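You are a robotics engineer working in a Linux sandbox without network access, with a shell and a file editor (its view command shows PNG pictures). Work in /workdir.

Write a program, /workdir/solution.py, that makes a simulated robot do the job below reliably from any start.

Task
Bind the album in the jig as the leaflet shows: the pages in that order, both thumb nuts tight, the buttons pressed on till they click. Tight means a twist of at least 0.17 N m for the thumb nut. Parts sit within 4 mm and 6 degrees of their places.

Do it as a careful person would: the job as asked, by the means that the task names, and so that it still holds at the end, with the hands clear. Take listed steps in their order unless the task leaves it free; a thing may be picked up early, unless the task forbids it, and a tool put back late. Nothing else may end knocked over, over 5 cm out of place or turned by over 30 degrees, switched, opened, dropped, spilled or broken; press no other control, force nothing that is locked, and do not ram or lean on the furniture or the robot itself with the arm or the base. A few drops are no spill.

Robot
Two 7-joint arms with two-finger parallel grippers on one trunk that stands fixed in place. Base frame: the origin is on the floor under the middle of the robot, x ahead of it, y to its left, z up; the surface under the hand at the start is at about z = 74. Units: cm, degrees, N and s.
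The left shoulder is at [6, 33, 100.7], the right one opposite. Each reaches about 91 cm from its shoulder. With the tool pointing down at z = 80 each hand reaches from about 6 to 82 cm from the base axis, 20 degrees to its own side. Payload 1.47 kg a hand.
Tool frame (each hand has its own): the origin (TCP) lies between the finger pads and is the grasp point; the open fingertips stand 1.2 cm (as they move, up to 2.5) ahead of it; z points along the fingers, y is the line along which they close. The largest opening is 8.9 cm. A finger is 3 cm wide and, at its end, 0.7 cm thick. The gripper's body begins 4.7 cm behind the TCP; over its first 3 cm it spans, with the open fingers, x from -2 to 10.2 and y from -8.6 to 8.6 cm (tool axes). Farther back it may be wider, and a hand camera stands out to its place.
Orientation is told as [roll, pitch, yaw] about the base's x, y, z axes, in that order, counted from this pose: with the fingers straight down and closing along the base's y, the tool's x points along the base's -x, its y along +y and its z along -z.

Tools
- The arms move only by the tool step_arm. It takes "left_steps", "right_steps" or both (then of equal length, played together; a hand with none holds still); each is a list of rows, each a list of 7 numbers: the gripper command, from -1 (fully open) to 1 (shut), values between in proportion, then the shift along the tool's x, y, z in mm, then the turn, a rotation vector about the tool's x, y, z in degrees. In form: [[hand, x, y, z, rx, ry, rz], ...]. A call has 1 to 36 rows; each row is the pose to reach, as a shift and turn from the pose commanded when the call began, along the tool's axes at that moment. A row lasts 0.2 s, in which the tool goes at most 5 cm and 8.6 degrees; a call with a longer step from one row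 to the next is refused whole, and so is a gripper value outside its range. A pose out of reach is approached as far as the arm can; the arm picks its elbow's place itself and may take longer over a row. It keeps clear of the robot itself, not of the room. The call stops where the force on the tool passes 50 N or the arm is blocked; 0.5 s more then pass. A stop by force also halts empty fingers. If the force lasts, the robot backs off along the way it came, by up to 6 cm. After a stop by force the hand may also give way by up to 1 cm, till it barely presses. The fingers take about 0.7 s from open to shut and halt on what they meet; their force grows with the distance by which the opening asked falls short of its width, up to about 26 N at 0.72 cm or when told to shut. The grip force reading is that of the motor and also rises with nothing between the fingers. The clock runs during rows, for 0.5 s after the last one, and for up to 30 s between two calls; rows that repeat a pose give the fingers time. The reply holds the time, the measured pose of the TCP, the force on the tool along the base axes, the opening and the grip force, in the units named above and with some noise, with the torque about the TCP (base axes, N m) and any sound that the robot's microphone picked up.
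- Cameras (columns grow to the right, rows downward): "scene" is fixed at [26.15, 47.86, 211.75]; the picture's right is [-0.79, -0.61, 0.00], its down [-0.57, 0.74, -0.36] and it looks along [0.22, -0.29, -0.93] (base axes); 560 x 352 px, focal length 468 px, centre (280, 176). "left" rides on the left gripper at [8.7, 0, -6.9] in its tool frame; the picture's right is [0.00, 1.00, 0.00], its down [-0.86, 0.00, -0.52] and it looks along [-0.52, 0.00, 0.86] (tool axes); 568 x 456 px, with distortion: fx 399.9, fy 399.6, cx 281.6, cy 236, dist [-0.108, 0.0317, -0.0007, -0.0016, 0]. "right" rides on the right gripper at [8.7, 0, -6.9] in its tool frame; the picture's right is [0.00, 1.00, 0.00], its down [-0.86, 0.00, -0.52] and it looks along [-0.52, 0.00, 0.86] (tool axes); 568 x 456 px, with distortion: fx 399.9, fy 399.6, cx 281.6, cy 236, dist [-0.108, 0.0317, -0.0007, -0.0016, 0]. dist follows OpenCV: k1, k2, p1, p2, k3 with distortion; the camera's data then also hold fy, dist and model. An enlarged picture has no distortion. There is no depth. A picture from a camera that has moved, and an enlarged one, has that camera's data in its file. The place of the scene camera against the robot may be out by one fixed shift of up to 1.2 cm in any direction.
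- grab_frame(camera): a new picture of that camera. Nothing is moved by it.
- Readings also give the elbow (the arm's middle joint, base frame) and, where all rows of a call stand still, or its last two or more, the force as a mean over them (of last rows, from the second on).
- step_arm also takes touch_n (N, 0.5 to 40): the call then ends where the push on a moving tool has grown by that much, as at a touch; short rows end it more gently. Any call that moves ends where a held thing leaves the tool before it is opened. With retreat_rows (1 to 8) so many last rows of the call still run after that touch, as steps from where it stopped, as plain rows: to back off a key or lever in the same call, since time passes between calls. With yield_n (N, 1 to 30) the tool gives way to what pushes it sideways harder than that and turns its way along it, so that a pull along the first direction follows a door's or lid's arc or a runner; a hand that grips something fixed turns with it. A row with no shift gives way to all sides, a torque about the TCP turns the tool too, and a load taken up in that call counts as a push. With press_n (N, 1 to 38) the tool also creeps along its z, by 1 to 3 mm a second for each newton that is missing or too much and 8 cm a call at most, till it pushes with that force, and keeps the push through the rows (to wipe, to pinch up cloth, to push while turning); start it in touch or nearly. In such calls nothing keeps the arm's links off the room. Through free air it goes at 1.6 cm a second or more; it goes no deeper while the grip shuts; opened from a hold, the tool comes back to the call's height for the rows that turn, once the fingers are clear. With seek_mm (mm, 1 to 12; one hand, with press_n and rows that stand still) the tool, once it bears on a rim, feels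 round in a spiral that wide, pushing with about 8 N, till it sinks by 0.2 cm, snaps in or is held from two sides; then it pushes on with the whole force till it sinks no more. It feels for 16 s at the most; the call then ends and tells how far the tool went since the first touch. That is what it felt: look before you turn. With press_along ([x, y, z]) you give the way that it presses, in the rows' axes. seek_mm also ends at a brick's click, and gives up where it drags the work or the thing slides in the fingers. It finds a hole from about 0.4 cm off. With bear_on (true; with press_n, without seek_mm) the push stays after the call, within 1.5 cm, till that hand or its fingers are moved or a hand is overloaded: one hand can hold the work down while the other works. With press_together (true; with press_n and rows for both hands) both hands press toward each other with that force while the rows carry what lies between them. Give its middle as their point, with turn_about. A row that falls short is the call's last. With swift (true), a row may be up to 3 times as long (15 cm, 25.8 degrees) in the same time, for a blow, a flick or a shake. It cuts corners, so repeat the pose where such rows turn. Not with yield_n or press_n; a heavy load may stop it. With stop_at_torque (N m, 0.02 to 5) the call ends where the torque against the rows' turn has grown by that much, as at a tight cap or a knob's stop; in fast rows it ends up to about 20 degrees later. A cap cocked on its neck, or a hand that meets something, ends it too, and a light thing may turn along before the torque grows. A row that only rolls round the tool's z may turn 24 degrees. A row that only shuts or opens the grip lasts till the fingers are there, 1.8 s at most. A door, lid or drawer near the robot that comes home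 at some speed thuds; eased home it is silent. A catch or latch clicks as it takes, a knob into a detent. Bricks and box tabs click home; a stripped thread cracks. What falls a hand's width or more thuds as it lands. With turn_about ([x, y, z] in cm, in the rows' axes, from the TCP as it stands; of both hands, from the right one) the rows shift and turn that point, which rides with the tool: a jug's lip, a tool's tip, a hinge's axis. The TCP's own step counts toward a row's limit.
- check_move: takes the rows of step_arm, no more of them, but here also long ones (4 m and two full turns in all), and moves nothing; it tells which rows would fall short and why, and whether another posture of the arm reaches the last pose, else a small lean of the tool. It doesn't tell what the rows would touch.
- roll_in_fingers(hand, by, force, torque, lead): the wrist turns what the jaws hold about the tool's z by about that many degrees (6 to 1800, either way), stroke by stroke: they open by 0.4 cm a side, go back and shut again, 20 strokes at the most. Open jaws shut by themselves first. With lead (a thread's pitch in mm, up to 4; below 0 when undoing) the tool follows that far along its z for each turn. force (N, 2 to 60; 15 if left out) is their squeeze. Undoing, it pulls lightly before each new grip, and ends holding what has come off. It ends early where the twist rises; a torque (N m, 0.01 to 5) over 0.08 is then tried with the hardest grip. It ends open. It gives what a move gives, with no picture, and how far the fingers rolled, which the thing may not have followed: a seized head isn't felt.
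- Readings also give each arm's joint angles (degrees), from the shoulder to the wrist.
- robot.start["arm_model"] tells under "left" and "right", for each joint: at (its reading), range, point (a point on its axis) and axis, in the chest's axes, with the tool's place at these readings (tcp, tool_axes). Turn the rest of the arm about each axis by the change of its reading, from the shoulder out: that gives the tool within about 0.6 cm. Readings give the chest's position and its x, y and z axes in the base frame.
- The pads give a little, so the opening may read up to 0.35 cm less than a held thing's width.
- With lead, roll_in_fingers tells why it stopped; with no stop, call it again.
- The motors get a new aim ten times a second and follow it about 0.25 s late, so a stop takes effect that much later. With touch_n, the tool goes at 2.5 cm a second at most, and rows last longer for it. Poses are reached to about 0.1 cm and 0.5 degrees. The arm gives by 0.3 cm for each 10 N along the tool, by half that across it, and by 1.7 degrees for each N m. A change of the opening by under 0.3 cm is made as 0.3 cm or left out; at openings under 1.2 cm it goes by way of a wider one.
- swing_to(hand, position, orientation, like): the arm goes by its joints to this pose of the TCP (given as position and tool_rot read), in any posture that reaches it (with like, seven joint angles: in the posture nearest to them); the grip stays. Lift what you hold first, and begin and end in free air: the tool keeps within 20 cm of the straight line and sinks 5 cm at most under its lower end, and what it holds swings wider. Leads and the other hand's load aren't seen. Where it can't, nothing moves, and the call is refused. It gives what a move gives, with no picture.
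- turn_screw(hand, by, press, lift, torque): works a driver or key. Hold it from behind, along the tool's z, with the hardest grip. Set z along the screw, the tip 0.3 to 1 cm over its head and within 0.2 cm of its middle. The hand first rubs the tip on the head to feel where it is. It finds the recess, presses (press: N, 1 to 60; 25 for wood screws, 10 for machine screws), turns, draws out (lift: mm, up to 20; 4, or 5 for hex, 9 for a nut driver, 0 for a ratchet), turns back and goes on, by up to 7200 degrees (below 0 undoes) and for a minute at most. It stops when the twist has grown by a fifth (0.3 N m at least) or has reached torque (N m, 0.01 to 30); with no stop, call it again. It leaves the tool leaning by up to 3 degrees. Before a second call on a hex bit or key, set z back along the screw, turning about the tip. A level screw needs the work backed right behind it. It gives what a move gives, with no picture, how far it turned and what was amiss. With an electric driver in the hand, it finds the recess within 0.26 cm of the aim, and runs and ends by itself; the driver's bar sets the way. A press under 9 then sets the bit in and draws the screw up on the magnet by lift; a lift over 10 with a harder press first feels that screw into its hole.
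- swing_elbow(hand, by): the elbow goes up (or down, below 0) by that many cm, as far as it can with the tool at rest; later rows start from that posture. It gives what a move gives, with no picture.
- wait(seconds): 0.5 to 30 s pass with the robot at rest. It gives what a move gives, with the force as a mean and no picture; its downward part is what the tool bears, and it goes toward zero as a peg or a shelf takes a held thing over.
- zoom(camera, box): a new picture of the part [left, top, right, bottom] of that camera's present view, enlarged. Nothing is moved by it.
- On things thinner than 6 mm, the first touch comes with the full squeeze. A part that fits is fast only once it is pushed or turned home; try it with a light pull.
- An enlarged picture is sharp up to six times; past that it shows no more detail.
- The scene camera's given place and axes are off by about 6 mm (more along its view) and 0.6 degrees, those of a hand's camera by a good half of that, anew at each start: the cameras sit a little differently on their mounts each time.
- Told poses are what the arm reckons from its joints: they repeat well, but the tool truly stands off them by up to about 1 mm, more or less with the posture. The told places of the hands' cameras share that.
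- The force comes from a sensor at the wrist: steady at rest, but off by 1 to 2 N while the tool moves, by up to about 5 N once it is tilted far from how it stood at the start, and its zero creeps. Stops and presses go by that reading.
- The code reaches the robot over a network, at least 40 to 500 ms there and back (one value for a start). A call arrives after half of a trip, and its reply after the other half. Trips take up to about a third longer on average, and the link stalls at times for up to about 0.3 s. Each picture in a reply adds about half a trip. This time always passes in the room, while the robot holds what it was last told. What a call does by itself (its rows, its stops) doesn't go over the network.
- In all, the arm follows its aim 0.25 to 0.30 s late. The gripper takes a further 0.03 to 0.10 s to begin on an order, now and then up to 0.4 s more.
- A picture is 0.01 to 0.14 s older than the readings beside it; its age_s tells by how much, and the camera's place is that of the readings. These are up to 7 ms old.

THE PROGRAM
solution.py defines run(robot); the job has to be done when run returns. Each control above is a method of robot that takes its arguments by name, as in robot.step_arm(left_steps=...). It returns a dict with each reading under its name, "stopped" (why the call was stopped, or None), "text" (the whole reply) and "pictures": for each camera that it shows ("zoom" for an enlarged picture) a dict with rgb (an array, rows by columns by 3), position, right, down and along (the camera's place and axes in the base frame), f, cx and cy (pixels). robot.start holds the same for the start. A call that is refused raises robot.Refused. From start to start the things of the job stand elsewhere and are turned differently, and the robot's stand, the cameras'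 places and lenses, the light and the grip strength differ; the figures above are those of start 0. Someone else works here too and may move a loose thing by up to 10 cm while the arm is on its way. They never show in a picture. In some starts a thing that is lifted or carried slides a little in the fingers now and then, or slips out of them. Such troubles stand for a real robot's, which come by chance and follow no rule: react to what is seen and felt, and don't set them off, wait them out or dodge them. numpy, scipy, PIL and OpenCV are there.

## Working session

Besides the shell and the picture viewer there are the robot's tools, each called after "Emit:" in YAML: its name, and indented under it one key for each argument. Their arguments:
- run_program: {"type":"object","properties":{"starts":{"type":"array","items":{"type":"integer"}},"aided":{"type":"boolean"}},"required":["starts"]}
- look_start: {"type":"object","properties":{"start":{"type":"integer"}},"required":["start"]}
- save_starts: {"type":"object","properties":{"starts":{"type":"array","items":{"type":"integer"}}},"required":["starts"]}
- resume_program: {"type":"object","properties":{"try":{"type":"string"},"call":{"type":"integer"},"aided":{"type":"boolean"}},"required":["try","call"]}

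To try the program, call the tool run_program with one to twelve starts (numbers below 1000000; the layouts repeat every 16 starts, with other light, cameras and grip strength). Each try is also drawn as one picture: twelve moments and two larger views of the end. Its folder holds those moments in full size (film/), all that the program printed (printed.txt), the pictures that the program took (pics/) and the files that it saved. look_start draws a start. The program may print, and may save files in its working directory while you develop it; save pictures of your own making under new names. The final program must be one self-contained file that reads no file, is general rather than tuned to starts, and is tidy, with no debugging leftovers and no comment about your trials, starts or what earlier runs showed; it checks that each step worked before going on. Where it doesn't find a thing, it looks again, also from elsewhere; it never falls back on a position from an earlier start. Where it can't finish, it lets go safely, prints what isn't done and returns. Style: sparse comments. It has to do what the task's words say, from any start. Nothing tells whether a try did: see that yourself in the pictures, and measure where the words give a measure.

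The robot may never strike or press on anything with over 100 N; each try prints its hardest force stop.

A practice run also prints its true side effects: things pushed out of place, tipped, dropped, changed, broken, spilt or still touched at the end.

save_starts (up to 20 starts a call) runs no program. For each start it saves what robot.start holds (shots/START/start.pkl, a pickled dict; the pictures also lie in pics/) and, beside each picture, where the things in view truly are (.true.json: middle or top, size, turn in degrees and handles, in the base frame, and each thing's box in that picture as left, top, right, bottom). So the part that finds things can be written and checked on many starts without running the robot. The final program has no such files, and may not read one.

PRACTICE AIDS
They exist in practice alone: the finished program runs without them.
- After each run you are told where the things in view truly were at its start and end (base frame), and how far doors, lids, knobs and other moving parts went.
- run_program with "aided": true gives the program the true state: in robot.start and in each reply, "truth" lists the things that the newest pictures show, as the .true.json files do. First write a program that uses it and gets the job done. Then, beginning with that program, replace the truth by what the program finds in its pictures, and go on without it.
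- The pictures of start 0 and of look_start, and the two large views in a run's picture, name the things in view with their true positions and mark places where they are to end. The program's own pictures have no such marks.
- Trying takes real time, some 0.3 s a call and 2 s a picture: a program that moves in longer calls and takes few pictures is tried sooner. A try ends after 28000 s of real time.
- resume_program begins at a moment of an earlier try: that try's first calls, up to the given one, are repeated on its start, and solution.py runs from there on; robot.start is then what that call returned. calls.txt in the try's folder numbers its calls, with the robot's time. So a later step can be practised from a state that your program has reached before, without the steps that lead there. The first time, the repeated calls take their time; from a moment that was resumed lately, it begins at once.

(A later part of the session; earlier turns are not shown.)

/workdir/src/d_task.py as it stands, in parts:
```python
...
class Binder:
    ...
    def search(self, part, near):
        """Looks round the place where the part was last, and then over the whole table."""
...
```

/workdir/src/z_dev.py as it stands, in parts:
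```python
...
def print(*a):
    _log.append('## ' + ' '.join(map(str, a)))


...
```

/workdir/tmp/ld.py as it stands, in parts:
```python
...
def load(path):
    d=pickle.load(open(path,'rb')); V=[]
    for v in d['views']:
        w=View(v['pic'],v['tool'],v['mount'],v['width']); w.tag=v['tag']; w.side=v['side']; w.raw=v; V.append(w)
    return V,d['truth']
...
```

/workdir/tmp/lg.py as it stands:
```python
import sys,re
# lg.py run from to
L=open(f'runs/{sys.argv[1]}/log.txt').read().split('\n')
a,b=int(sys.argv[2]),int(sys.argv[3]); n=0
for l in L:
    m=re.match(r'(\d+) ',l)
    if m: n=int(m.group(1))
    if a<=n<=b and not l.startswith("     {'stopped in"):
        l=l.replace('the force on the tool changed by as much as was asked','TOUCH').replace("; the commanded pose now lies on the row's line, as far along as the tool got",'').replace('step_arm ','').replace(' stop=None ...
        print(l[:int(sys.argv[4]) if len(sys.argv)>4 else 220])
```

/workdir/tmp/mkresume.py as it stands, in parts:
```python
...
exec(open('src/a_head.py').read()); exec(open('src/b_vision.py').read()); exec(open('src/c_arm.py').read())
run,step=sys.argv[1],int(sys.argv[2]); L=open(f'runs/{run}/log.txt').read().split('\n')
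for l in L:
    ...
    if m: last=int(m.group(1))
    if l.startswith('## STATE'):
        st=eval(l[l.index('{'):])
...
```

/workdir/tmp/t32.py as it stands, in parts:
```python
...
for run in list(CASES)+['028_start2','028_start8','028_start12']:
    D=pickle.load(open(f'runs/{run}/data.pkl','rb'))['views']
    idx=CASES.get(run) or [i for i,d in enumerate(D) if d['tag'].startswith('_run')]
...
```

Emit:
run_program:
  starts: [64,65,66,67,68,70,71,72,73,75,78,79]
  aided: true

```text
start 64: the program ran to its end; ended at 1250 s after 425 calls; force stops 0; side effects: none; picture: runs/030_start64/film.png
truly, at the start (base frame, cm): binding jig middle [63.3, 12.7, 74.7], turned -4.0 degrees; brown back cover middle [66.0, 47.2, 77.8], turned -90.0 degrees; spacer strip middle [54.4, 32.8, 75.5], turned 0.0 degrees; yellow album page middle [55.4, -17.8, 75.1], turned -90.0 degrees; spacer strip middle [60.2, 32.8, 75.5], turned 0.0 degrees; teal album page middle [55.4, 47.2, 75.1], turned -90.0 degrees; spacer strip middle [66.0, 32.8, 75.5], turned 0.0 degrees; red album page middle [76.6, 47.2, 75.1], turned -90.0 degrees; spacer strip middle [71.8, 32.8, 75.5], turned 0.0 degrees; blue album page middle [76.6, -17.8, 75.1], turned -90.0 degrees; spacer strip middle [77.6, 32.8, 75.5], turned 0.0 degrees; purple front cover middle [66.0, -17.8, 75.1], turned -90.0 degrees; thumb nut middle [55.3, -6.9, 75.2], turned -176.0 degrees; thumb nut middle [73.5, -7.2, 75.2], turned 88.0 degrees; pink snap button middle [72.0, -3.5, 75.6], turned 90.0 degrees; green snap button middle [67.0, -3.5, 75.6], turned 90.0 degrees
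truly, at the end (base frame, cm): binding jig middle [63.3, 12.7, 74.7], turned -4.0 degrees; brown back cover middle [63.3, 12.8, 78.0], turned -4.0 degrees; yellow album page middle [63.3, 12.7, 76.4], turned -4.0 degrees; red album page middle [63.3, 12.8, 78.2], turned -4.0 degrees; blue album page middle [63.3, 12.8, 79.2], turned -4.0 degrees; purple front cover middle [63.3, 12.8, 80.2], turned -4.0 degrees; thumb nut middle [53.7, 13.5, 75.3], turned -86.0 degrees; thumb nut middle [57.2, 10.2, 80.7], turned 15.0 degrees; pink snap button middle [72.1, -3.7, 75.6], turned 90.0 degrees; green snap button middle [67.0, -3.5, 75.6], turned 90.0 degrees; orange snap button middle [77.0, -3.5, 75.6], turned 90.0 degrees; yellow t-shirt middle [62.3, -39.1, 77.2], its own corners (two of the hem, then the upper outer ends) [[54.4, -39.5, 74.1], [61.6, -38.7, 74.1], [67.2, -48.9, 74.1], [56.8, -31.4, 74.1]], the middle of its top edge [70.7, -41.4, 74.5], 21% lying open; spacer tray middle [66.0, 41.0, 74.6], turned -90.0 degrees; album tray middle [66.0, -13.0, 74.6], turned -90.0 degrees; orange napkin middle [64.5, 70.0, 76.6], its own corners [[62.0, 76.9, 75.8], [49.6, 65.6, 74.0], [74.4, 64.9, 79.3], [73.3, 72.8, 74.0]], 29% lying open
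calls 425 real 3287 s | sim 1249.5 8blue:fit_part@199 10purple:fit_part@258 11thumb:fit_part@295 11thumb:play@297 11thumb:fit_part@306 12thumb:play@338 12thumb:approach@350 12thumb:approach@356 12thumb:approach@362 12thumb:approach@368 12thumb:approach@374 12thumb:approach@380 12thumb:approach@386 12thumb:approach@392 12thumb:approach@398 12thumb:approach@404 12thumb:approach@410 12thumb:approach@416 12thumb:approach@422 12thumb:install@422 ## Stopped: the thumb nut could not be fitted. Not fitted: thumb nut, orange button, green button, pink button.

start 65: the program ran to its end; ended at 1704 s after 481 calls; force stops 0; side effects: none; picture: runs/030_start65/film.png
truly, at the start (base frame, cm): binding jig middle [58.6, 0.8, 74.7], turned -5.0 degrees; brown back cover middle [66.0, 37.2, 77.8], turned -90.0 degrees; spacer strip middle [54.4, 22.8, 75.5], turned 0.0 degrees; yellow album page middle [54.3, -28.7, 75.1], turned -87.0 degrees; spacer strip middle [60.2, 22.8, 75.5], turned 0.0 degrees; teal album page middle [55.4, 37.2, 75.1], turned -90.0 degrees; spacer strip middle [66.0, 22.8, 75.5], turned 0.0 degrees; red album page middle [76.6, 37.2, 75.1], turned -90.0 degrees; spacer strip middle [71.8, 22.8, 75.5], turned 0.0 degrees; blue album page middle [75.5, -27.7, 75.1], turned -87.0 degrees; spacer strip middle [77.6, 22.8, 75.5], turned 0.0 degrees; purple front cover middle [64.9, -28.2, 75.1], turned -87.0 degrees; thumb nut middle [56.3, -17.5, 75.2], turned -176.0 degrees; thumb nut middle [61.3, -16.8, 75.2], turned 47.0 degrees; pink snap button middle [70.2, -13.6, 75.6], turned 93.0 degrees; green snap button middle [65.2, -13.9, 75.6], turned 93.0 degrees
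truly, at the end (base frame, cm): binding jig middle [58.6, 0.8, 74.7], turned -5.0 degrees; brown back cover middle [58.7, 0.9, 78.0], turned -5.0 degrees; yellow album page middle [58.7, 0.9, 76.4], turned -5.0 degrees; teal album page middle [58.7, 0.9, 77.3], turned -5.0 degrees; red album page middle [58.7, 0.9, 78.2], turned -5.0 degrees; blue album page middle [58.7, 0.9, 79.2], turned -5.0 degrees; purple front cover middle [58.7, 0.8, 80.2], turned -5.0 degrees; thumb nut middle [53.1, 4.4, 80.7], turned 133.0 degrees; thumb nut middle [52.6, -1.6, 80.7], turned -4.0 degrees; pink snap button middle [70.2, -13.6, 75.6], turned 93.0 degrees; green snap button middle [65.2, -13.9, 75.6], turned 93.0 degrees; orange snap button middle [75.2, -13.4, 75.6], turned 93.0 degrees; yellow t-shirt middle [62.3, -49.0, 77.2], its own corners (two of the hem, then the upper outer ends) [[54.4, -49.5, 74.1], [61.6, -48.7, 74.1], [67.3, -58.9, 74.1], [56.8, -41.4, 74.1]], the middle of its top edge [70.7, -51.3, 74.5], 21% lying open; spacer tray middle [66.0, 31.0, 74.6], turned -90.0 degrees; album tray middle [64.6, -23.4, 74.6], turned -87.0 degrees; orange napkin middle [64.4, 60.0, 76.6], its own corners [[62.0, 66.9, 75.8], [49.6, 55.6, 74.0], [74.3, 55.0, 79.3], [73.2, 62.8, 74.0]], 29% lying open
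calls 481 real 4212 s | sim 1704.3 3spacer:play@113 11thumb:play@300 11thumb:fit_part@309 12thumb:screw_on@352 12thumb:take@370 12thumb:take@382 12thumb:approach@389 12thumb:approach@399 12thumb:approach@405 12thumb:approach@412 12thumb:approach@420 12thumb:approach@453 12thumb:approach@457 12thumb:approach@463 12thumb:approach@467 12thumb:approach@471 12thumb:approach@477 12thumb:install@477 ## Stopped: the thumb nut could not be fitted. Not fitted: thumb nut, orange button, green button, pink button.

start 66: the program ran to its end; ended at 698 s after 373 calls; force stops 0; side effects: none; picture: runs/030_start66/film.png
truly, at the start (base frame, cm): binding jig middle [57.2, -0.8, 74.7], turned -87.0 degrees; brown back cover middle [66.0, 32.2, 77.8], turned -90.0 degrees; spacer strip middle [54.4, 17.8, 75.5], turned 0.0 degrees; yellow album page middle [54.4, -34.1, 75.1], turned -92.0 degrees; spacer strip middle [60.2, 17.8, 75.5], turned 0.0 degrees; teal album page middle [55.4, 32.2, 75.1], turned -90.0 degrees; spacer strip middle [66.0, 17.8, 75.5], turned 0.0 degrees; red album page middle [76.6, 32.2, 75.1], turned -90.0 degrees; spacer strip middle [71.8, 17.8, 75.5], turned 0.0 degrees; blue album page middle [75.6, -34.8, 75.1], turned -92.0 degrees; spacer strip middle [77.6, 17.8, 75.5], turned 0.0 degrees; purple front cover middle [65.0, -34.4, 75.1], turned -92.0 degrees; thumb nut middle [54.2, -14.2, 74.6], turned -144.0 degrees; thumb nut middle [71.6, -13.8, 74.6], turned 178.0 degrees; pink snap button middle [71.5, -20.3, 75.6], turned 88.0 degrees; green snap button middle [66.5, -20.2, 75.6], turned 88.0 degrees
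truly, at the end (base frame, cm): binding jig middle [57.2, -0.8, 74.7], turned -87.0 degrees; brown back cover middle [57.2, -0.8, 78.0], turned -87.0 degrees; spacer strip middle [55.0, 17.6, 75.5], turned 1.0 degrees; yellow album page middle [57.3, -0.9, 76.3], turned -87.0 degrees; spacer strip middle [54.4, 9.3, 74.9], turned 81.0 degrees; teal album page middle [57.2, -0.9, 77.2], turned -87.0 degrees; spacer strip middle [56.8, 5.0, 77.4], turned 93.0 degrees; red album page middle [57.2, -0.9, 78.2], turned -87.0 degrees; blue album page middle [75.6, -34.8, 75.1], turned -92.0 degrees; purple front cover middle [65.0, -34.4, 75.1], turned -92.0 degrees; thumb nut middle [54.2, -14.2, 74.6], turned -144.0 degrees; thumb nut middle [71.6, -13.8, 74.6], turned 178.0 degrees; pink snap button middle [71.5, -20.3, 75.6], turned 88.0 degrees; green snap button middle [66.5, -20.2, 75.6], turned 88.0 degrees; orange snap button middle [76.5, -20.5, 75.6], turned 88.0 degrees; yellow t-shirt middle [62.3, -54.0, 77.2], its own corners (two of the hem, then the upper outer ends) [[54.4, -54.5, 74.1], [61.6, -53.7, 74.1], [67.3, -63.9, 74.1], [56.8, -46.4, 74.1]], the middle of its top edge [70.7, -56.3, 74.5], 21% lying open
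calls 373 real 1726 s | sim 698.5 0brown:play@52 3spacer:play@126 6red:play@204 6red:take@223 6red:take@236 7spacer:play@266 7spacer:take@274 7spacer:take@282 7spacer:take@290 7spacer:take@298 7spacer:take@306 7spacer:take@314 7spacer:take@322 7spacer:take@330 7spacer:take@338 7spacer:take@346 7spacer:take@354 7spacer:take@362 7spacer:take@370 7spacer:install@370 ## Stopped: the spacer strip could not be fitted. Not fitted: spacer strip, blue page, spacer strip, purple front cover, thumb nut, thumb nut, orange button, green button, pink button.

start 67: the program ran to its end; ended at 1595 s after 554 calls; force stops 0; side effects: none; picture: runs/030_start67/film.png
truly, at the start (base frame, cm): binding jig middle [65.1, 8.3, 74.7], turned 84.0 degrees; brown back cover middle [61.0, 42.2, 77.8], turned -90.0 degrees; spacer strip middle [49.4, 27.8, 75.5], turned 0.0 degrees; yellow album page middle [50.4, -22.8, 75.1], turned -90.0 degrees; spacer strip middle [55.2, 27.8, 75.5], turned 0.0 degrees; teal album page middle [50.4, 42.2, 75.1], turned -90.0 degrees; spacer strip middle [61.0, 27.8, 75.5], turned 0.0 degrees; red album page middle [71.6, 42.2, 75.1], turned -90.0 degrees; spacer strip middle [66.8, 27.8, 75.5], turned 0.0 degrees; blue album page middle [71.6, -22.8, 75.1], turned -90.0 degrees; spacer strip middle [72.6, 27.8, 75.5], turned 0.0 degrees; purple front cover middle [61.0, -22.8, 75.1], turned -90.0 degrees; thumb nut middle [52.2, -6.1, 75.2], turned -140.0 degrees; thumb nut middle [57.3, -8.9, 75.2], turned 28.0 degrees; pink snap button middle [67.0, -8.5, 75.6], turned 90.0 degrees; green snap button middle [62.0, -8.5, 75.6], turned 90.0 degrees
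truly, at the end (base frame, cm): binding jig middle [65.1, 8.3, 74.7], turned 84.0 degrees; brown back cover middle [65.1, 8.4, 78.0], turned 85.0 degrees; spacer strip middle [64.5, 2.5, 79.3], turned 83.0 degrees; yellow album page middle [65.0, 8.3, 76.4], turned 84.0 degrees; spacer strip middle [64.5, 2.5, 78.4], turned 84.0 degrees; teal album page middle [65.1, 8.3, 77.3], turned 84.0 degrees; spacer strip middle [64.5, 2.5, 77.4], turned 84.0 degrees; red album page middle [65.1, 8.3, 78.2], turned 84.0 degrees; blue album page middle [65.1, 8.4, 79.2], turned 84.0 degrees; spacer strip middle [64.5, 2.5, 76.5], turned 84.0 degrees; purple front cover middle [65.1, 8.3, 80.2], turned 84.0 degrees; thumb nut middle [61.5, 2.8, 80.7], turned 164.0 degrees; thumb nut middle [67.5, 2.2, 80.7], turned -26.0 degrees; pink snap button middle [67.0, -8.5, 75.6], turned 90.0 degrees; green snap button middle [64.4, 0.0, 75.8], turned -47.0 degrees; orange snap button middle [68.5, 12.5, 80.5], turned 92.0 degrees
calls 554 real 4025 s | sim 1594.6 8blue:fit_part@208 10purple:fit_part@263 12thumb:play@321 13orange:fit_part@359 13orange:play@361 13orange:fit_part@370 14green:play@405 14green:approach@413 14green:approach@426 14green:approach@441 14green:approach@454 14green:approach@458 14green:approach@473 14green:approach@477 14green:approach@490 14green:approach@496 14green:approach@509 14green:approach@522 14green:approach@537 14green:approach@550 14green:install@550 ## Stopped: the green button could not be fitted. Not fitted: green button, pink button.

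start 68: the program ran to its end; ended at 1526 s after 590 calls; force stops 0; side effects: none; picture: runs/030_start68/film.png
truly, at the start (base frame, cm): binding jig middle [59.0, 8.5, 74.7], turned -90.0 degrees; brown back cover middle [61.0, 42.2, 77.8], turned -90.0 degrees; spacer strip middle [49.4, 27.8, 75.5], turned 0.0 degrees; yellow album page middle [50.4, -22.8, 75.1], turned -90.0 degrees; spacer strip middle [55.2, 27.8, 75.5], turned 0.0 degrees; teal album page middle [50.4, 42.2, 75.1], turned -90.0 degrees; spacer strip middle [61.0, 27.8, 75.5], turned 0.0 degrees; red album page middle [71.6, 42.2, 75.1], turned -90.0 degrees; spacer strip middle [66.8, 27.8, 75.5], turned 0.0 degrees; blue album page middle [71.6, -22.8, 75.1], turned -90.0 degrees; spacer strip middle [72.6, 27.8, 75.5], turned 0.0 degrees; purple front cover middle [61.0, -22.8, 75.1], turned -90.0 degrees; thumb nut middle [52.1, -9.4, 75.2], turned 135.0 degrees; thumb nut middle [57.6, -4.0, 74.9], turned -180.0 degrees; pink snap button middle [67.0, -8.5, 75.6], turned 90.0 degrees; green snap button middle [62.0, -8.5, 75.6], turned 90.0 degrees
truly, at the end (base frame, cm): binding jig middle [59.0, 8.5, 74.7], turned -90.0 degrees; brown back cover middle [59.0, 8.5, 78.0], turned 91.0 degrees; yellow album page middle [58.9, 8.5, 76.3], turned 91.0 degrees; teal album page middle [58.9, 8.5, 77.3], turned 90.0 degrees; red album page middle [59.0, 8.5, 78.2], turned 91.0 degrees; blue album page middle [58.9, 8.6, 79.2], turned 90.0 degrees; purple front cover middle [58.9, 8.5, 80.2], turned 91.0 degrees; thumb nut middle [62.0, 2.6, 80.7], turned 101.0 degrees; thumb nut middle [56.0, 2.6, 80.7], turned -7.0 degrees; green snap button middle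 [58.9, 13.0, 80.5], turned 120.0 degrees; orange snap button middle [61.9, 13.1, 80.5], turned 105.0 degrees; yellow t-shirt middle [57.3, -44.0, 77.2], its own corners (two of the hem, then the upper outer ends) [[49.4, -44.5, 74.1], [56.6, -43.7, 74.1], [62.3, -53.9, 74.1], [51.8, -36.4, 74.1]], the middle of its top edge [65.7, -46.3, 74.5], 21% lying open; spacer tray middle [61.0, 36.0, 74.6], turned -90.0 degrees; album tray middle [61.0, -18.0, 74.6], turned -90.0 degrees; orange napkin middle [59.4, 65.0, 76.6], its own corners [[57.0, 71.9, 75.8], [44.6, 60.6, 74.0], [69.3, 60.0, 79.3], [68.2, 67.8, 74.0]], 29% lying open
calls 590 real 3726 s | sim 1525.9 1spacer:play@69 1spacer:fit_part@84 2yellow:play@116 3spacer:play@149 3spacer:fit_part@163 5spacer:play@216 5spacer:fit_part@234 7spacer:play@284 9spacer:play@338 10purple:play@373 11thumb:play@391 11thumb:approach@395 11thumb:approach@401 11thumb:fit_part@423 11thumb:fit_part@454 12thumb:fit_part@486 13orange:fit_part@528

start 70: the program ran to its end; ended at 1642 s after 598 calls; force stops 0; side effects: none; picture: runs/030_start70/film.png
truly, at the start (base frame, cm): binding jig middle [64.6, 9.0, 74.7], turned 167.0 degrees; brown back cover middle [61.0, 42.2, 77.8], turned -90.0 degrees; spacer strip middle [49.4, 27.8, 75.5], turned 0.0 degrees; yellow album page middle [50.4, -22.8, 75.1], turned -90.0 degrees; spacer strip middle [55.2, 27.8, 75.5], turned 0.0 degrees; teal album page middle [50.4, 42.2, 75.1], turned -90.0 degrees; spacer strip middle [61.0, 27.8, 75.5], turned 0.0 degrees; red album page middle [71.6, 42.2, 75.1], turned -90.0 degrees; spacer strip middle [66.8, 27.8, 75.5], turned 0.0 degrees; blue album page middle [71.6, -22.8, 75.1], turned -90.0 degrees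; spacer strip middle [72.6, 27.8, 75.5], turned 0.0 degrees; purple front cover middle [61.0, -22.8, 75.1], turned -90.0 degrees; thumb nut middle [55.1, -12.8, 75.2], turned 167.0 degrees; thumb nut middle [50.1, -4.0, 74.9], turned -155.0 degrees; pink snap button middle [67.0, -8.5, 75.6], turned 90.0 degrees; green snap button middle [62.0, -8.5, 75.6], turned 90.0 degrees
truly, at the end (base frame, cm): binding jig middle [64.6, 9.0, 74.7], turned 167.0 degrees; brown back cover middle [64.5, 9.1, 78.0], turned -13.0 degrees; teal album page middle [64.5, 9.2, 77.3], turned -13.0 degrees; red album page middle [64.5, 9.2, 78.2], turned -13.0 degrees; blue album page middle [64.5, 9.1, 79.2], turned -13.0 degrees; purple front cover middle [64.5, 9.2, 80.2], turned -13.0 degrees; thumb nut middle [58.1, 7.5, 80.7], turned 139.0 degrees; thumb nut middle [59.4, 13.4, 80.7], turned 135.0 degrees; pink snap button middle [69.6, 11.0, 80.5], turned -1.0 degrees; green snap button middle [68.9, 8.1, 80.5], turned 33.0 degrees; orange snap button middle [68.2, 5.2, 80.5], turned -61.0 degrees; yellow t-shirt middle [57.3, -44.0, 77.2], its own corners (two of the hem, then the upper outer ends) [[49.4, -44.5, 74.1], [56.6, -43.7, 74.1], [62.3, -53.9, 74.1], [51.8, -36.4, 74.1]], the middle of its top edge [65.7, -46.3, 74.5], 21% lying open; spacer tray middle [61.0, 36.0, 74.6], turned -90.0 degrees; album tray middle [61.0, -18.0, 74.6], turned -90.0 degrees; orange napkin middle [59.4, 65.0, 76.6], its own corners [[57.0, 71.9, 75.8], [44.6, 60.6, 74.0], [69.3, 60.0, 79.3], [68.2, 67.8, 74.0]], 29% lying open
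calls 598 real 4099 s | sim 1641.9 0brown:play@55 2yellow:fit_part@102 3spacer:play@142 6red:play@212 7spacer:play@244 8blue:fit_part@272 8blue:play@273 8blue:play@292 10purple:fit_part@326 10purple:play@328 12thumb:fit_part@378 12thumb:play@393 12thumb:fit_part@403 13orange:fit_part@446 13orange:play@466 13orange:approach@472 13orange:take@482 13orange:fit_part@492 14green:play@523 14green:fit_part@541 15pink:fit_part@572

start 71: the program ran to its end; ended at 1714 s after 572 calls; force stops 0; side effects: none; picture: runs/030_start71/film.png
truly, at the start (base frame, cm): binding jig middle [59.0, 8.5, 74.7], turned -90.0 degrees; brown back cover middle [60.6, 42.1, 77.8], turned -90.0 degrees; spacer strip middle [49.1, 27.6, 75.5], turned 0.0 degrees; yellow album page middle [50.4, -22.8, 75.1], turned -90.0 degrees; spacer strip middle [54.9, 27.7, 75.5], turned 0.0 degrees; teal album page middle [50.0, 42.0, 75.1], turned -90.0 degrees; spacer strip middle [60.7, 27.7, 75.5], turned 0.0 degrees; red album page middle [71.2, 42.2, 75.1], turned -90.0 degrees; spacer strip middle [66.5, 27.7, 75.5], turned 0.0 degrees; blue album page middle [71.6, -22.8, 75.1], turned -90.0 degrees; spacer strip middle [72.3, 27.8, 75.5], turned 0.0 degrees; purple front cover middle [61.0, -22.8, 75.1], turned -90.0 degrees; thumb nut middle [49.5, -8.5, 75.2], turned 90.0 degrees; thumb nut middle [55.5, -8.5, 75.2], turned 90.0 degrees; pink snap button middle [67.0, -8.5, 75.6], turned 90.0 degrees; green snap button middle [62.0, -8.5, 75.6], turned 90.0 degrees
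truly, at the end (base frame, cm): binding jig middle [59.0, 8.5, 74.7], turned -90.0 degrees; brown back cover middle [58.9, 8.4, 78.0], turned 90.0 degrees; spacer strip middle [58.9, 2.6, 78.4], turned 90.0 degrees; yellow album page middle [58.9, 8.5, 76.4], turned 90.0 degrees; spacer strip middle [58.9, 2.5, 77.4], turned 90.0 degrees; teal album page middle [58.9, 8.4, 77.3], turned 90.0 degrees; spacer strip middle [58.9, 2.5, 79.3], turned 90.0 degrees; red album page middle [58.9, 8.5, 78.2], turned 90.0 degrees; spacer strip middle [58.9, 2.5, 75.5], turned 90.0 degrees; blue album page middle [58.9, 8.4, 79.2], turned 90.0 degrees; spacer strip middle [58.9, 2.5, 76.5], turned 89.0 degrees; purple front cover middle [58.9, 8.5, 80.2], turned 90.0 degrees; thumb nut middle [55.9, 2.5, 80.7], turned 48.0 degrees; thumb nut middle [61.9, 2.5, 80.7], turned -3.0 degrees; pink snap button middle [67.0, -8.5, 75.6], turned 90.0 degrees; green snap button middle [57.9, 4.0, 80.5], turned 105.0 degrees
calls 572 real 4304 s | sim 1713.7 11thumb:play@283 11thumb:fit_part@300 12thumb:play@332 12thumb:fit_part@364 13orange:fit_part@405 13orange:play@407 14green:play@440 14green:take@455 14green:take@466 14green:take@475 14green:take@484 14green:take@492 14green:take@503 14green:take@511 14green:take@521 14green:take@531 14green:take@543 14green:take@551 14green:take@559 14green:take@568 14green:install@568 ## Stopped: the green button could not be fitted. Not fitted: green button, pink button.

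start 72: the program ran to its end; ended at 1848 s after 668 calls; force stops 0; side effects: none; picture: runs/030_start72/film.png
truly, at the start (base frame, cm): binding jig middle [52.3, 7.1, 74.7], turned 150.0 degrees; brown back cover middle [61.0, 42.2, 77.8], turned -90.0 degrees; spacer strip middle [49.4, 27.8, 75.5], turned 0.0 degrees; yellow album page middle [50.4, -22.8, 75.1], turned -90.0 degrees; spacer strip middle [55.2, 27.8, 75.5], turned 0.0 degrees; teal album page middle [50.4, 42.2, 75.1], turned -90.0 degrees; spacer strip middle [61.0, 27.8, 75.5], turned 0.0 degrees; red album page middle [71.6, 42.2, 75.1], turned -90.0 degrees; spacer strip middle [66.8, 27.8, 75.5], turned 0.0 degrees; blue album page middle [71.6, -22.8, 75.1], turned -90.0 degrees; spacer strip middle [72.6, 27.8, 75.5], turned 0.0 degrees; purple front cover middle [61.0, -22.8, 75.1], turned -90.0 degrees; thumb nut middle [49.5, -8.5, 75.2], turned 90.0 degrees; thumb nut middle [53.8, -9.5, 75.2], turned 84.0 degrees; pink snap button middle [67.0, -8.5, 75.6], turned 90.0 degrees; green snap button middle [62.0, -8.5, 75.6], turned 90.0 degrees
truly, at the end (base frame, cm): binding jig middle [52.3, 7.1, 74.7], turned 150.0 degrees; brown back cover middle [52.3, 7.2, 78.0], turned -30.0 degrees; yellow album page middle [52.3, 7.1, 76.4], turned -30.0 degrees; teal album page middle [52.3, 7.2, 77.3], turned -30.0 degrees; red album page middle [52.4, 7.1, 78.2], turned -30.0 degrees; blue album page middle [52.4, 7.2, 79.2], turned -30.0 degrees; purple front cover middle [52.4, 7.2, 80.2], turned -31.0 degrees; thumb nut middle [48.7, 12.7, 80.7], turned 56.0 degrees; thumb nut middle [45.7, 7.5, 80.7], turned 99.0 degrees; pink snap button middle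 [67.0, -8.5, 75.6], turned 90.0 degrees; green snap button middle [62.0, -8.5, 75.6], turned 90.0 degrees; orange snap button middle [53.8, -3.0, 75.0], turned -28.0 degrees; yellow t-shirt middle [57.3, -44.0, 77.2], its own corners (two of the hem, then the upper outer ends) [[49.4, -44.5, 74.1], [56.6, -43.7, 74.1], [62.3, -53.9, 74.1], [51.8, -36.4, 74.1]], the middle of its top edge [65.7, -46.3, 74.5], 21% lying open; spacer tray middle [61.0, 36.0, 74.6], turned -90.0 degrees; album tray middle [61.0, -18.0, 74.6], turned -90.0 degrees; orange napkin middle [59.4, 65.0, 76.6], its own corners [[57.0, 71.9, 75.8], [44.6, 60.6, 74.0], [69.3, 60.0, 79.3], [68.2, 67.8, 74.0]], 29% lying open
calls 668 real 4448 s | sim 1847.5 0brown:fit_part@50 4teal:fit_part@148 6red:fit_part@202 11thumb:play@320 12thumb:play@364 13orange:play@419 13orange:take@443 13orange:approach@462 13orange:take@474 13orange:take@498 13orange:approach@510 13orange:take@523 13orange:take@547 13orange:take@571 13orange:approach@588 13orange:take@603 13orange:take@627 13orange:take@640 13orange:take@664 13orange:install@664 ## Stopped: the orange button could not be fitted. Not fitted: orange button, green button, pink button.

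start 73: the program ran to its end; ended at 1489 s after 529 calls; force stops 0; side effects: none; picture: runs/030_start73/film.png
truly, at the start (base frame, cm): binding jig middle [62.9, 6.3, 74.7], turned 6.0 degrees; brown back cover middle [61.0, 42.2, 77.8], turned -90.0 degrees; spacer strip middle [49.4, 27.8, 75.5], turned 0.0 degrees; yellow album page middle [48.2, -23.6, 75.1], turned -94.0 degrees; spacer strip middle [55.2, 27.8, 75.5], turned 0.0 degrees; teal album page middle [50.4, 42.2, 75.1], turned -90.0 degrees; spacer strip middle [61.0, 27.8, 75.5], turned 0.0 degrees; red album page middle [71.6, 42.2, 75.1], turned -90.0 degrees; spacer strip middle [66.8, 27.8, 75.5], turned 0.0 degrees; blue album page middle [69.4, -24.9, 75.1], turned -94.0 degrees; spacer strip middle [72.6, 27.8, 75.5], turned 0.0 degrees; purple front cover middle [58.8, -24.2, 75.1], turned -94.0 degrees; thumb nut middle [48.2, -9.2, 75.2], turned 86.0 degrees; thumb nut middle [52.1, -13.1, 75.2], turned -112.0 degrees; pink snap button middle [65.7, -10.4, 75.6], turned 86.0 degrees; green snap button middle [60.7, -10.0, 75.6], turned 86.0 degrees
truly, at the end (base frame, cm): binding jig middle [62.9, 6.3, 74.7], turned 6.0 degrees; brown back cover middle [62.8, 6.4, 78.0], turned 6.0 degrees; spacer strip middle [57.0, 5.8, 79.3], turned 6.0 degrees; yellow album page middle [62.8, 6.4, 76.4], turned 6.0 degrees; spacer strip middle [57.0, 5.8, 78.4], turned 6.0 degrees; teal album page middle [62.7, 6.4, 77.3], turned 6.0 degrees; spacer strip middle [57.0, 5.9, 77.4], turned 6.0 degrees; red album page middle [62.8, 6.4, 78.2], turned 6.0 degrees; spacer strip middle [57.0, 5.8, 75.5], turned 6.0 degrees; blue album page middle [62.8, 6.4,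 79.2], turned 5.0 degrees; spacer strip middle [56.9, 5.8, 76.5], turned 6.0 degrees; purple front cover middle [62.8, 6.4, 80.2], turned 5.0 degrees; thumb nut middle [56.6, 8.8, 80.7], turned 35.0 degrees; thumb nut middle [57.2, 2.8, 80.7], turned -162.0 degrees; pink snap button middle [67.0, 9.8, 80.5], turned 2.0 degrees; green snap button middle [67.3, 6.8, 80.5], turned 47.0 degrees
calls 529 real 3755 s | sim 1489.0 2yellow:play@91 2yellow:fit_part@109 2yellow:play@122 2yellow:play@137 13orange:fit_part@386 13orange:play@406 13orange:fit_part@416 13orange:play@428 13orange:fit_part@456 15pink:fit_part@502

start 75: the program ran to its end; ended at 1609 s after 577 calls; force stops 0; side effects: none; picture: runs/030_start75/film.png
truly, at the start (base frame, cm): binding jig middle [51.9, 7.7, 74.7], turned -18.0 degrees; brown back cover middle [61.0, 42.2, 77.8], turned -90.0 degrees; spacer strip middle [49.4, 27.8, 75.5], turned 0.0 degrees; yellow album page middle [50.4, -22.8, 75.1], turned -90.0 degrees; spacer strip middle [55.2, 27.8, 75.5], turned 0.0 degrees; teal album page middle [50.4, 42.2, 75.1], turned -90.0 degrees; spacer strip middle [61.0, 27.8, 75.5], turned 0.0 degrees; red album page middle [71.6, 42.2, 75.1], turned -90.0 degrees; spacer strip middle [66.8, 27.8, 75.5], turned 0.0 degrees; blue album page middle [71.6, -22.8, 75.1], turned -90.0 degrees; spacer strip middle [72.6, 27.8, 75.5], turned 0.0 degrees; purple front cover middle [61.0, -22.8, 75.1], turned -90.0 degrees; thumb nut middle [58.2, -10.2, 75.2], turned 69.0 degrees; thumb nut middle [55.2, -4.0, 74.9], turned 12.0 degrees; pink snap button middle [67.0, -8.5, 75.6], turned 90.0 degrees; green snap button middle [62.0, -8.5, 75.6], turned 90.0 degrees
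truly, at the end (base frame, cm): binding jig middle [51.9, 7.7, 74.7], turned -18.0 degrees; brown back cover middle [51.8, 7.7, 78.0], turned -17.0 degrees; blue album page middle [51.8, 7.7, 79.2], turned -17.0 degrees; purple front cover middle [51.9, 7.7, 80.2], turned -17.0 degrees; thumb nut middle [45.3, 6.6, 80.7], turned 126.0 degrees; thumb nut middle [47.1, 12.3, 80.7], turned 6.0 degrees; pink snap button middle [57.1, 9.3, 80.5], turned 132.0 degrees; green snap button middle [56.2, 6.4, 80.5], turned -78.0 degrees; orange snap button middle [55.3, 3.6, 80.5], turned 82.0 degrees; yellow t-shirt middle [57.3, -44.0, 77.2], its own corners (two of the hem, then the upper outer ends) [[49.4, -44.5, 74.1], [56.6, -43.7, 74.1], [62.3, -53.9, 74.1], [51.8, -36.4, 74.1]], the middle of its top edge [65.7, -46.3, 74.5], 21% lying open; spacer tray middle [61.0, 36.0, 74.6], turned -90.0 degrees; album tray middle [61.1, -18.0, 74.6], turned -90.0 degrees; orange napkin middle [59.4, 65.0, 76.6], its own corners [[57.0, 71.9, 75.8], [44.6, 60.6, 74.0], [69.3, 60.0, 79.3], [68.2, 67.8, 74.0]], 29% lying open
calls 577 real 4244 s | sim 1608.7 11thumb:play@264 11thumb:fit_part@300 12thumb:fit_part@330 12thumb:play@332 12thumb:look_at_load@343 12thumb:fit_part@376 13orange:play@426 13orange:take@443 13orange:approach@450 13orange:approach@456 13orange:approach@462 13orange:approach@468 13orange:approach@474 13orange:fit_part@487 14green:play@517 15pink:play@554

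start 78: the program ran to its end; ended at 1422 s after 554 calls; force stops 0; side effects: none; picture: runs/030_start78/film.png
truly, at the start (base frame, cm): binding jig middle [58.8, 5.6, 74.7], turned 174.0 degrees; brown back cover middle [65.1, 37.7, 77.8], turned -88.0 degrees; spacer strip middle [54.1, 22.9, 75.5], turned 2.0 degrees; yellow album page middle [55.4, -27.8, 75.1], turned -90.0 degrees; spacer strip middle [59.9, 23.1, 75.5], turned 2.0 degrees; teal album page middle [54.5, 37.3, 75.1], turned -88.0 degrees; spacer strip middle [65.7, 23.4, 75.5], turned 2.0 degrees; red album page middle [75.7, 38.2, 75.1], turned -88.0 degrees; spacer strip middle [71.5, 23.6, 75.5], turned 2.0 degrees; blue album page middle [76.6, -27.8, 75.1], turned -90.0 degrees; spacer strip middle [77.3, 23.9, 75.5], turned 2.0 degrees; purple front cover middle [66.0, -27.8, 75.1], turned -90.0 degrees; thumb nut middle [60.0, -14.0, 75.2], turned -14.0 degrees; thumb nut middle [53.0, -9.1, 74.9], turned 36.0 degrees; pink snap button middle [72.0, -13.5, 75.6], turned 90.0 degrees; green snap button middle [67.0, -13.5, 75.6], turned 90.0 degrees
truly, at the end (base frame, cm): binding jig middle [58.8, 5.6, 74.7], turned 174.0 degrees; brown back cover middle [58.7, 5.6, 78.0], turned -6.0 degrees; yellow album page middle [58.8, 5.7, 76.3], turned -6.0 degrees; teal album page middle [58.7, 5.7, 77.3], turned -6.0 degrees; red album page middle [58.8, 5.7, 78.2], turned -6.0 degrees; blue album page middle [58.8, 5.7, 79.2], turned -6.0 degrees; purple front cover middle [58.7, 5.7, 80.2], turned -6.0 degrees; thumb nut middle [52.5, 3.3, 80.7], turned -62.0 degrees; thumb nut middle [53.2, 9.2, 80.7], turned -60.0 degrees; pink snap button middle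 [63.5, 8.2, 80.5], turned 177.0 degrees; green snap button middle [63.2, 5.2, 80.5], turned 159.0 degrees; orange snap button middle [62.9, 2.2, 80.5], turned 12.0 degrees; yellow t-shirt middle [62.3, -49.1, 77.2], its own corners (two of the hem, then the upper outer ends) [[54.4, -49.5, 74.1], [61.6, -48.7, 74.1], [67.2, -58.9, 74.1], [56.8, -41.4, 74.1]], the middle of its top edge [70.7, -51.4, 74.5], 21% lying open; spacer tray middle [65.3, 31.5, 74.6], turned -88.0 degrees; album tray middle [66.0, -23.0, 74.6], turned -90.0 degrees; orange napkin middle [64.5, 60.0, 76.6], its own corners [[62.0, 66.9, 75.8], [49.6, 55.6, 74.0], [74.4, 54.9, 79.3], [73.3, 62.8, 74.0]], 29% lying open
calls 554 real 3670 s | sim 1422.3 4teal:play@130 5spacer:play@160 6red:play@194 6red:play@204 12thumb:fit_part@332 12thumb:play@334 12thumb:fit_part@365 13orange:fit_part@406 13orange:play@408 13orange:take@416 13orange:fit_part@444 15pink:play@497 15pink:take@517 15pink:fit_part@532

start 79: the program ran to its end; ended at 1788 s after 627 calls; force stops 0; side effects: none; picture: runs/030_start79/film.png
truly, at the start (base frame, cm): binding jig middle [54.5, 9.0, 74.7], turned -77.0 degrees; brown back cover middle [61.0, 42.2, 77.8], turned -90.0 degrees; spacer strip middle [49.4, 27.8, 75.5], turned 0.0 degrees; yellow album page middle [49.1, -22.8, 75.1], turned -93.0 degrees; spacer strip middle [55.2, 27.8, 75.5], turned 0.0 degrees; teal album page middle [50.4, 42.2, 75.1], turned -90.0 degrees; spacer strip middle [61.0, 27.8, 75.5], turned 0.0 degrees; red album page middle [71.6, 42.2, 75.1], turned -90.0 degrees; spacer strip middle [66.8, 27.8, 75.5], turned 0.0 degrees; blue album page middle [70.3, -23.7, 75.1], turned -93.0 degrees; spacer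 strip middle [72.6, 27.8, 75.5], turned 0.0 degrees; purple front cover middle [59.7, -23.3, 75.1], turned -93.0 degrees; thumb nut middle [50.2, -7.9, 75.2], turned 59.0 degrees; thumb nut middle [59.4, -4.4, 74.9], turned 151.0 degrees; pink snap button middle [66.3, -9.2, 75.6], turned 87.0 degrees; green snap button middle [61.3, -9.0, 75.6], turned 87.0 degrees
truly, at the end (base frame, cm): binding jig middle [54.5, 9.0, 74.7], turned -77.0 degrees; brown back cover middle [54.6, 9.0, 78.0], turned -78.0 degrees; spacer strip middle [53.4, 14.8, 79.3], turned 103.0 degrees; yellow album page middle [54.6, 9.1, 76.4], turned -78.0 degrees; spacer strip middle [53.3, 14.7, 78.4], turned 102.0 degrees; teal album page middle [54.6, 9.1, 77.3], turned -78.0 degrees; spacer strip middle [53.3, 14.8, 77.4], turned 103.0 degrees; red album page middle [54.7, 9.0, 78.2], turned -78.0 degrees; spacer strip middle [53.3, 14.8, 75.5], turned 102.0 degrees; blue album page middle [54.6, 9.0, 79.2], turned -78.0 degrees; spacer strip middle [53.3, 14.8, 76.5], turned 103.0 degrees; purple front cover middle [54.6, 9.0, 80.2], turned -78.0 degrees; thumb nut middle [56.2, 15.5, 80.7], turned 30.0 degrees; thumb nut middle [50.4, 14.2, 80.7], turned -20.0 degrees; pink snap button middle [58.5, 5.3, 80.5], turned -125.0 degrees; green snap button middle [55.6, 4.6, 80.5], turned -124.0 degrees
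calls 627 real 4448 s | sim 1787.6 11thumb:fit_part@265 12thumb:play@297 12thumb:fit_part@315 12thumb:fit_part@348 13orange:play@396 13orange:approach@447 13orange:fit_part@472 14green:play@506 14green:fit_part@539 15pink:play@574 15pink:fit_part@606
```

```bash
cd /workdir; cat > tmp/ev.py <<'EOF'
# ev.py run from to: the ## lines only, compact, with the truth at each view
import sys,re,pickle,numpy as np
run,a,b=sys.argv[1],int(sys.argv[2]),int(sys.argv[3]); kind=sys.argv[4] if len(sys.argv)>4 else None
V=pickle.load(open(f'runs/{run}/data.pkl','rb'))['views']; n=0; last=None
for l in open(f'runs/{run}/log.txt'):
    m=re.match(r'(\d+) ',l)
    if m: n=int(m.group(1))
    if not a<=n<=b: continue
    m=re.search(r'grab_frame.*view=(\d+)',l)
    if m and kind:
        d=V[int(m.group(1))]; t=[(t['centre'],t['tilt']) for t in d['truth'] or [] if t['name'].startswith(kind) and (t['tilt'] or kind!='spacer')]
        if t and t!=last: print('   truth',str(t).replace(' ','')); last=t
    if l.startswith('##') and not l.startswith('## STATE'):
        l=l[3:].strip().replace(', ',',').split(' hold=')[0]; l=re.sub(r'(\d\.\d)\d',r'\1',l) if l.startswith(('< search','< recog')) else l
        if l.startswith('< sink'): l=l.split(',[')[0]+' F'+l.split(',[')[-1]
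        print(n,l.lstrip('< ')[:130])
EOF
python3 tmp/ev.py 030_start64 336 364 thumb; echo; python3 tmp/ev.py 030_start65 330 425 thumb
```

```text
336 DROP in carry
338 !! Slipped  in play:687 (fit_part)
   truth [([53.7,13.5,75.3],143),([57.2,10.2,80.7],0)]
345 search (thumb,<54.9 11.9 82.6 y-124.5 t0.1>,(thumb,<54.0 13.3 74.1 y2.7 t34.3>))
348 recognise (v77,thumb,<53.9 13.4 74.2 y-0.0 t2.0>,0.7)
350 recognise (v78,thumb,None,(0.0,<53.3 13.0 73.9 y-0.0 t0.0>))
350 !! Amiss  in approach:1082 (take)
352 search (thumb,<53.9 13.4 74.2 y-0.0 t2.0>,(thumb,<54.1 13.4 74.2 y4.1 t33.9>))
354 recognise (v80,thumb,<53.7 13.4 74.0 y0.0 t1.9>,0.7)
356 recognise (v81,thumb,None,(0.2,<53.8 13.3 74.4 y1.7 t33.6>))
356 !! Amiss  in approach:1082 (take)
358 search (thumb,<53.7 13.4 74.0 y0.0 t1.9>,(thumb,<54.2 13.4 74.1 y-3.8 t33.2>))
360 recognise (v83,thumb,<53.9 13.4 74.2 y0.0 t2.5>,0.6)
362 recognise (v84,thumb,None,(0.1,<54.1 13.4 74.5 y0.0 t0.0>))
362 !! Amiss  in approach:1082 (take)
364 search (thumb,<53.9 13.4 74.2 y0.0 t2.5>,(thumb,<54.1 13.3 74.3 y2.7 t34.2>))

   truth [([56.3,-17.5,75.2],0),([52.4,-1.6,80.7],0)]
330 fit v78 thumb q=0.91 d=[0.06,-0.05,0.01,0.0,-0.0,-0.0]
330 check [-0.08,0.02,0.01,-0.0,-0.0,-0.0]
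330 > install (12,thumb)
330 search (thumb,None,(thumb,<55.9 -17.7 74.6 y-0.0 t0.0>))
334 recognise (v79,thumb,<56.3 -17.5 74.6 y-0.0 t0.0>,0.9)
336 recognise (v80,thumb,<56.3 -17.6 74.6 y-0.0 t0.0>,0.8)
337 sink (-0.02,to,0.00 F0.0,-0.7,1.1])
338 take (r,True,2.43,[-0.05,0.0,0.01,-0.2,0.2,-0.1])
   truth [([48.5,2.2,83.3],0),([52.4,-1.6,80.7],0)]
341 fit v81 thumb q=0.91 d=[0.01,-0.0,0.03,-0.0,-0.0,-0.0]
341 look_at_load [-0.03,-0.0,0.04,-0.2,0.2,-0.1]
341 fit v81 posts q=0.93 d=[0.1,-0.05,-0.01,-0.0,-0.0,0.0]
341 find_album [0.1,-0.06,-0.01,-0.0,-0.0,0.0]
343 sink (0.61,to,0.20 F-0.2,-0.6,1.1])
344 roll (False,<53.04 4.22 83.59 y35.2 t0.6>)
345 roll (False,<53.00 4.24 83.58 y34.6 t0.7>)
346 roll (False,<53.20 4.42 83.91 y-67.3 t0.9>)
347 roll (False,<53.20 4.42 83.91 y-67.3 t0.9>)
348 roll (False,<53.20 4.42 83.91 y-67.3 t0.9>)
349 roll (False,<53.20 4.42 83.91 y-67.3 t0.9>)
   truth [([53.1,4.4,80.7],0),([52.6,-1.6,80.7],0)]
352 fit v82 thumb q=0.91 d=[-0.13,0.06,0.05,0.0,0.0,-0.0]
352 check [0.14,0.01,0.05,-0.0,-0.0,-0.0]
352 !! Amiss  in screw_on:1278 (fit_part)
358 search (thumb,<53.1 4.3 80.1 y-154.8 t0.0>,(thumb/Upturned,<52.8 4.3 80.2 y-0.0 t11.5>))
360 recognise (v84,thumb/Upturned,<52.9 4.3 80.4 y-0.0 t10.6>,0.9)
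362 recognise (v85,thumb,<53.1 4.3 80.1 y-0.0 t1.7>,0.9)
364 recognise (v86,thumb,<53.1 4.3 80.2 y0.0 t1.5>,0.9)
366 recognise (v87,thumb/OnEdge,<52.4 6.5 74.0 y85.6 t0.0>,0.7)
368 recognise (v88,thumb/OnEdge,<51.5 3.1 80.1 y175.7 t2.8>,0.0)
370 recognise (v89,thumb/OnEdge,<53.5 4.3 80.1 y-7.2 t21.7>,0.8)
370 !! Amiss  in take:1098 (take)
372 search (thumb,<53.5 4.3 80.1 y-7.2 t21.7>,(thumb,<52.9 4.5 80.1 y0.0 t9.0>))
374 recognise (v91,thumb/OnEdge,<54.2 4.4 80.8 y-7.7 t74.8>,0.9)
376 recognise (v92,thumb/OnEdge,<54.3 4.3 80.9 y-7.3 t85.0>,0.9)
378 recognise (v93,thumb/OnEdge,<54.3 4.3 81.0 y-4.7 t88.1>,0.9)
379 sink (0.03,to,0.00 F-0.9,0.7,0.8])
382 !! Amiss  in take:1120 (take)
384 search (thumb,<54.3 4.3 81.0 y-4.7 t88.1>,(thumb,<52.9 4.1 80.1 y0.0 t10.4>))
389 recognise (v95,thumb,None,(0.9,<53.0 4.0 80.1 y0.1 t10.6>))
389 !! Amiss  in approach:1082 (take)
395 search (thumb,<52.9 4.1 80.1 y0.0 t10.4>,(thumb,<52.8 4.3 80.1 y-0.0 t9.7>))
397 recognise (v97,thumb/OnEdge,<51.9 4.1 81.0 y12.6 t77.1>,0.9)
399 recognise (v98,thumb,None,(0.6,<51.9 4.1 81.0 y15.4 t77.7>))
399 !! Amiss  in approach:1082 (take)
401 search (thumb,<51.9 4.1 81.0 y12.6 t77.1>,(thumb,<52.9 4.5 80.1 y0.0 t9.7>))
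403 recognise (v100,thumb/OnEdge,<54.1 4.3 80.9 y-13.1 t76.6>,0.8)
405 recognise (v101,thumb,None,(0.4,<52.2 4.4 74.6 y-13.1 t0.0>))
405 !! Amiss  in approach:1082 (take)
407 search (thumb,<54.1 4.3 80.9 y-13.1 t76.6>,(thumb,<52.9 4.1 80.1 y0.0 t10.5>))
412 recognise (v103,thumb,None,(0.9,<53.0 4.0 80.1 y0.1 t10.6>))
412 !! Amiss  in approach:1082 (take)
418 search (thumb,<52.9 4.1 80.1 y0.0 t10.5>,(thumb/OnEdge,<54.4 6.1 80.1 y86.4 t0.0>))
420 recognise (v105,thumb,None,(0.1,<55.5 7.4 74.6 y86.4 t0.0>))
420 !! Amiss  in approach:1082 (take)
```

```bash
cd /workdir && python3 tmp/lg.py 030_start65 343 350 330 | grep -v "^##"; python3 tmp/lg.py 030_start65 318 329 330 | grep -v "^##" | grep -A2 roll_in; grep -h "TEXT.*fingers rolled" runs/030_*/log.txt runs/02[129]*/log.txt runs/019*/log.txt| sed 's/.*strokes: [0-9]*//' | sort | uniq -c
```

```text
343 t=866 r {'touch_n': 3.0} n=10 [53.05,4.3,83.66] [0.3,-0.2,-154.4] w=2.43 F=[-0.2,-0.6,1.1] M=[0.1,-0.06,0.01] J=[34,33,6,93,-4,54,16] stop=row 8 (right hand): TOUCH
344 t=928 roll_in_fingers r {'hand': 'right','by': 1800,'torque': 0.25,'lead': 1.0} n=0 [53.04,4.22,83.59] [0.5,0.4,35.2] w=3.75 F=[-0.4,-0.7,1.2] M=[0.1,-0.07,0.0] J=[55,35,-21,93,15,55,174]
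     {'fingers rolled': 1070.0,'strokes': 7}
     TEXT time_s: 927.9 | fingers rolled: 1070.0 | strokes: 7
345 t=998 roll_in_fingers r {'hand': 'right','by': 1800,'torque': 0.25,'lead': 1.0} n=0 [53.0,4.24,83.58] [0.7,0.0,34.6] w=3.75 F=[-0.6,-0.5,1.2] M=[0.08,-0.09,0.01] J=[54,34,-20,94,14,54,175]
     {'fingers rolled': 1080.0,'strokes': 7}
     TEXT time_s: 998.0 | fingers rolled: 1080.0 | strokes: 7
346 t=1049 roll_in_fingers r {'hand': 'right','by': 1800,'torque': 0.25,'lead': 1.0} n=0 [53.2,4.42,83.91] [-0.6,0.7,-67.3] w=0.00 F=[-0.7,-0.8,1.9] M=[0.07,-0.09,0.0] J=[40,33,-2,92,3,55,-76] stop=the grip shut on nothing
     {'fingers rolled': 242.0,'strokes': 4}
     TEXT time_s: 1049.0 | fingers rolled: 242.0 | strokes: 4 | stopped: the grip shut on nothing
347 t=1051 roll_in_fingers r {'hand': 'right','by': 1800,'torque': 0.25,'lead': 1.0} n=0 [53.2,4.42,83.91] [-0.6,0.7,-67.3] w=0.00 F=[-0.5,-0.5,1.5] M=[0.08,-0.08,0.0] J=[40,33,-2,92,3,55,-76] stop=the jaws are shut,and hold nothing
     {'fingers rolled': 0.0,'strokes': 0}
     TEXT time_s: 1051.3 | fingers rolled: 0.0 | strokes: 0 | stopped: the jaws are shut,and hold nothing
348 t=1054 roll_in_fingers r {'hand': 'right','by': 1800,'torque': 0.25,'lead': 1.0} n=0 [53.2,4.42,83.91] [-0.6,0.7,-67.3] w=0.00 F=[-0.5,-0.6,1.5] M=[0.09,-0.09,0.01] J=[40,33,-2,92,3,55,-76] stop=the jaws are shut,and hold nothing
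     {'fingers rolled': 0.0,'strokes': 0}
     TEXT time_s: 1053.7 | fingers rolled: 0.0 | strokes: 0 | stopped: the jaws are shut,and hold nothing
349 t=1056 roll_in_fingers r {'hand': 'right','by': 1800,'torque': 0.25,'lead': 1.0} n=0 [53.2,4.42,83.91] [-0.6,0.7,-67.3] w=0.00 F=[-0.5,-0.8,1.6] M=[0.11,-0.08,0.01] J=[40,33,-2,92,3,55,-76] stop=the jaws are shut,and hold nothing
     {'fingers rolled': 0.0,'strokes': 0}
     TEXT time_s: 1056.0 | fingers rolled: 0.0 | strokes: 0 | stopped: the jaws are shut,and hold nothing
350 t=1058 r {} n=1 [53.2,4.42,83.91] [-0.6,0.7,-67.3] w=3.48 F=[-0.6,-0.6,1.7] M=[0.09,-0.1,0.01] J=[40,33,-2,92,3,55,-76]
325 t=745 roll_in_fingers r {'hand': 'right','by': 1800,'torque': 0.25,'lead': 1.0} n=0 [52.48,-1.8,83.51] [0.5,-0.4,25.1] w=3.75 F=[-0.3,-0.3,1.0] M=[0.05,-0.05,0.0] J=[62,30,-32,105,20,51,175]
     {'fingers rolled': 1080.0,'strokes': 7}
     TEXT time_s: 745.4 | fingers rolled: 1080.0 | strokes: 7
326 t=806 roll_in_fingers r {'hand': 'right','by': 1800,'torque': 0.25,'lead': 1.0} n=0 [52.72,-1.86,83.38] [0.2,-0.5,24.9] w=3.75 F=[-0.2,-0.6,1.1] M=[0.09,-0.03,0.0] J=[62,30,-32,105,20,50,175]
     {'fingers rolled': 900.0,'strokes': 6}
     TEXT time_s: 805.8 | fingers rolled: 900.0 | strokes: 6
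327 t=840 roll_in_fingers r {'hand': 'right','by': 1800,'torque': 0.25,'lead': 1.0} n=0 [52.57,-1.69,83.37] [-0.1,0.5,-144.9] w=3.75 F=[-0.2,-0.6,1.1] M=[0.09,-0.03,0.0] J=[30,26,5,106,-3,48,0] stop=the twist at the wrist rose to the torque asked for
     {'fingers rolled': 206.0,'strokes': 4}
     TEXT time_s: 839.7 | fingers rolled: 206.0 | strokes: 4 | stopped: the twist at the wrist rose to the torque asked for
     82 
      1  | stopped: the grip shut on nothing
      3  | stopped: the jaws are shut, and hold nothing
     68  | stopped: the twist at the wrist rose to the torque asked for
```

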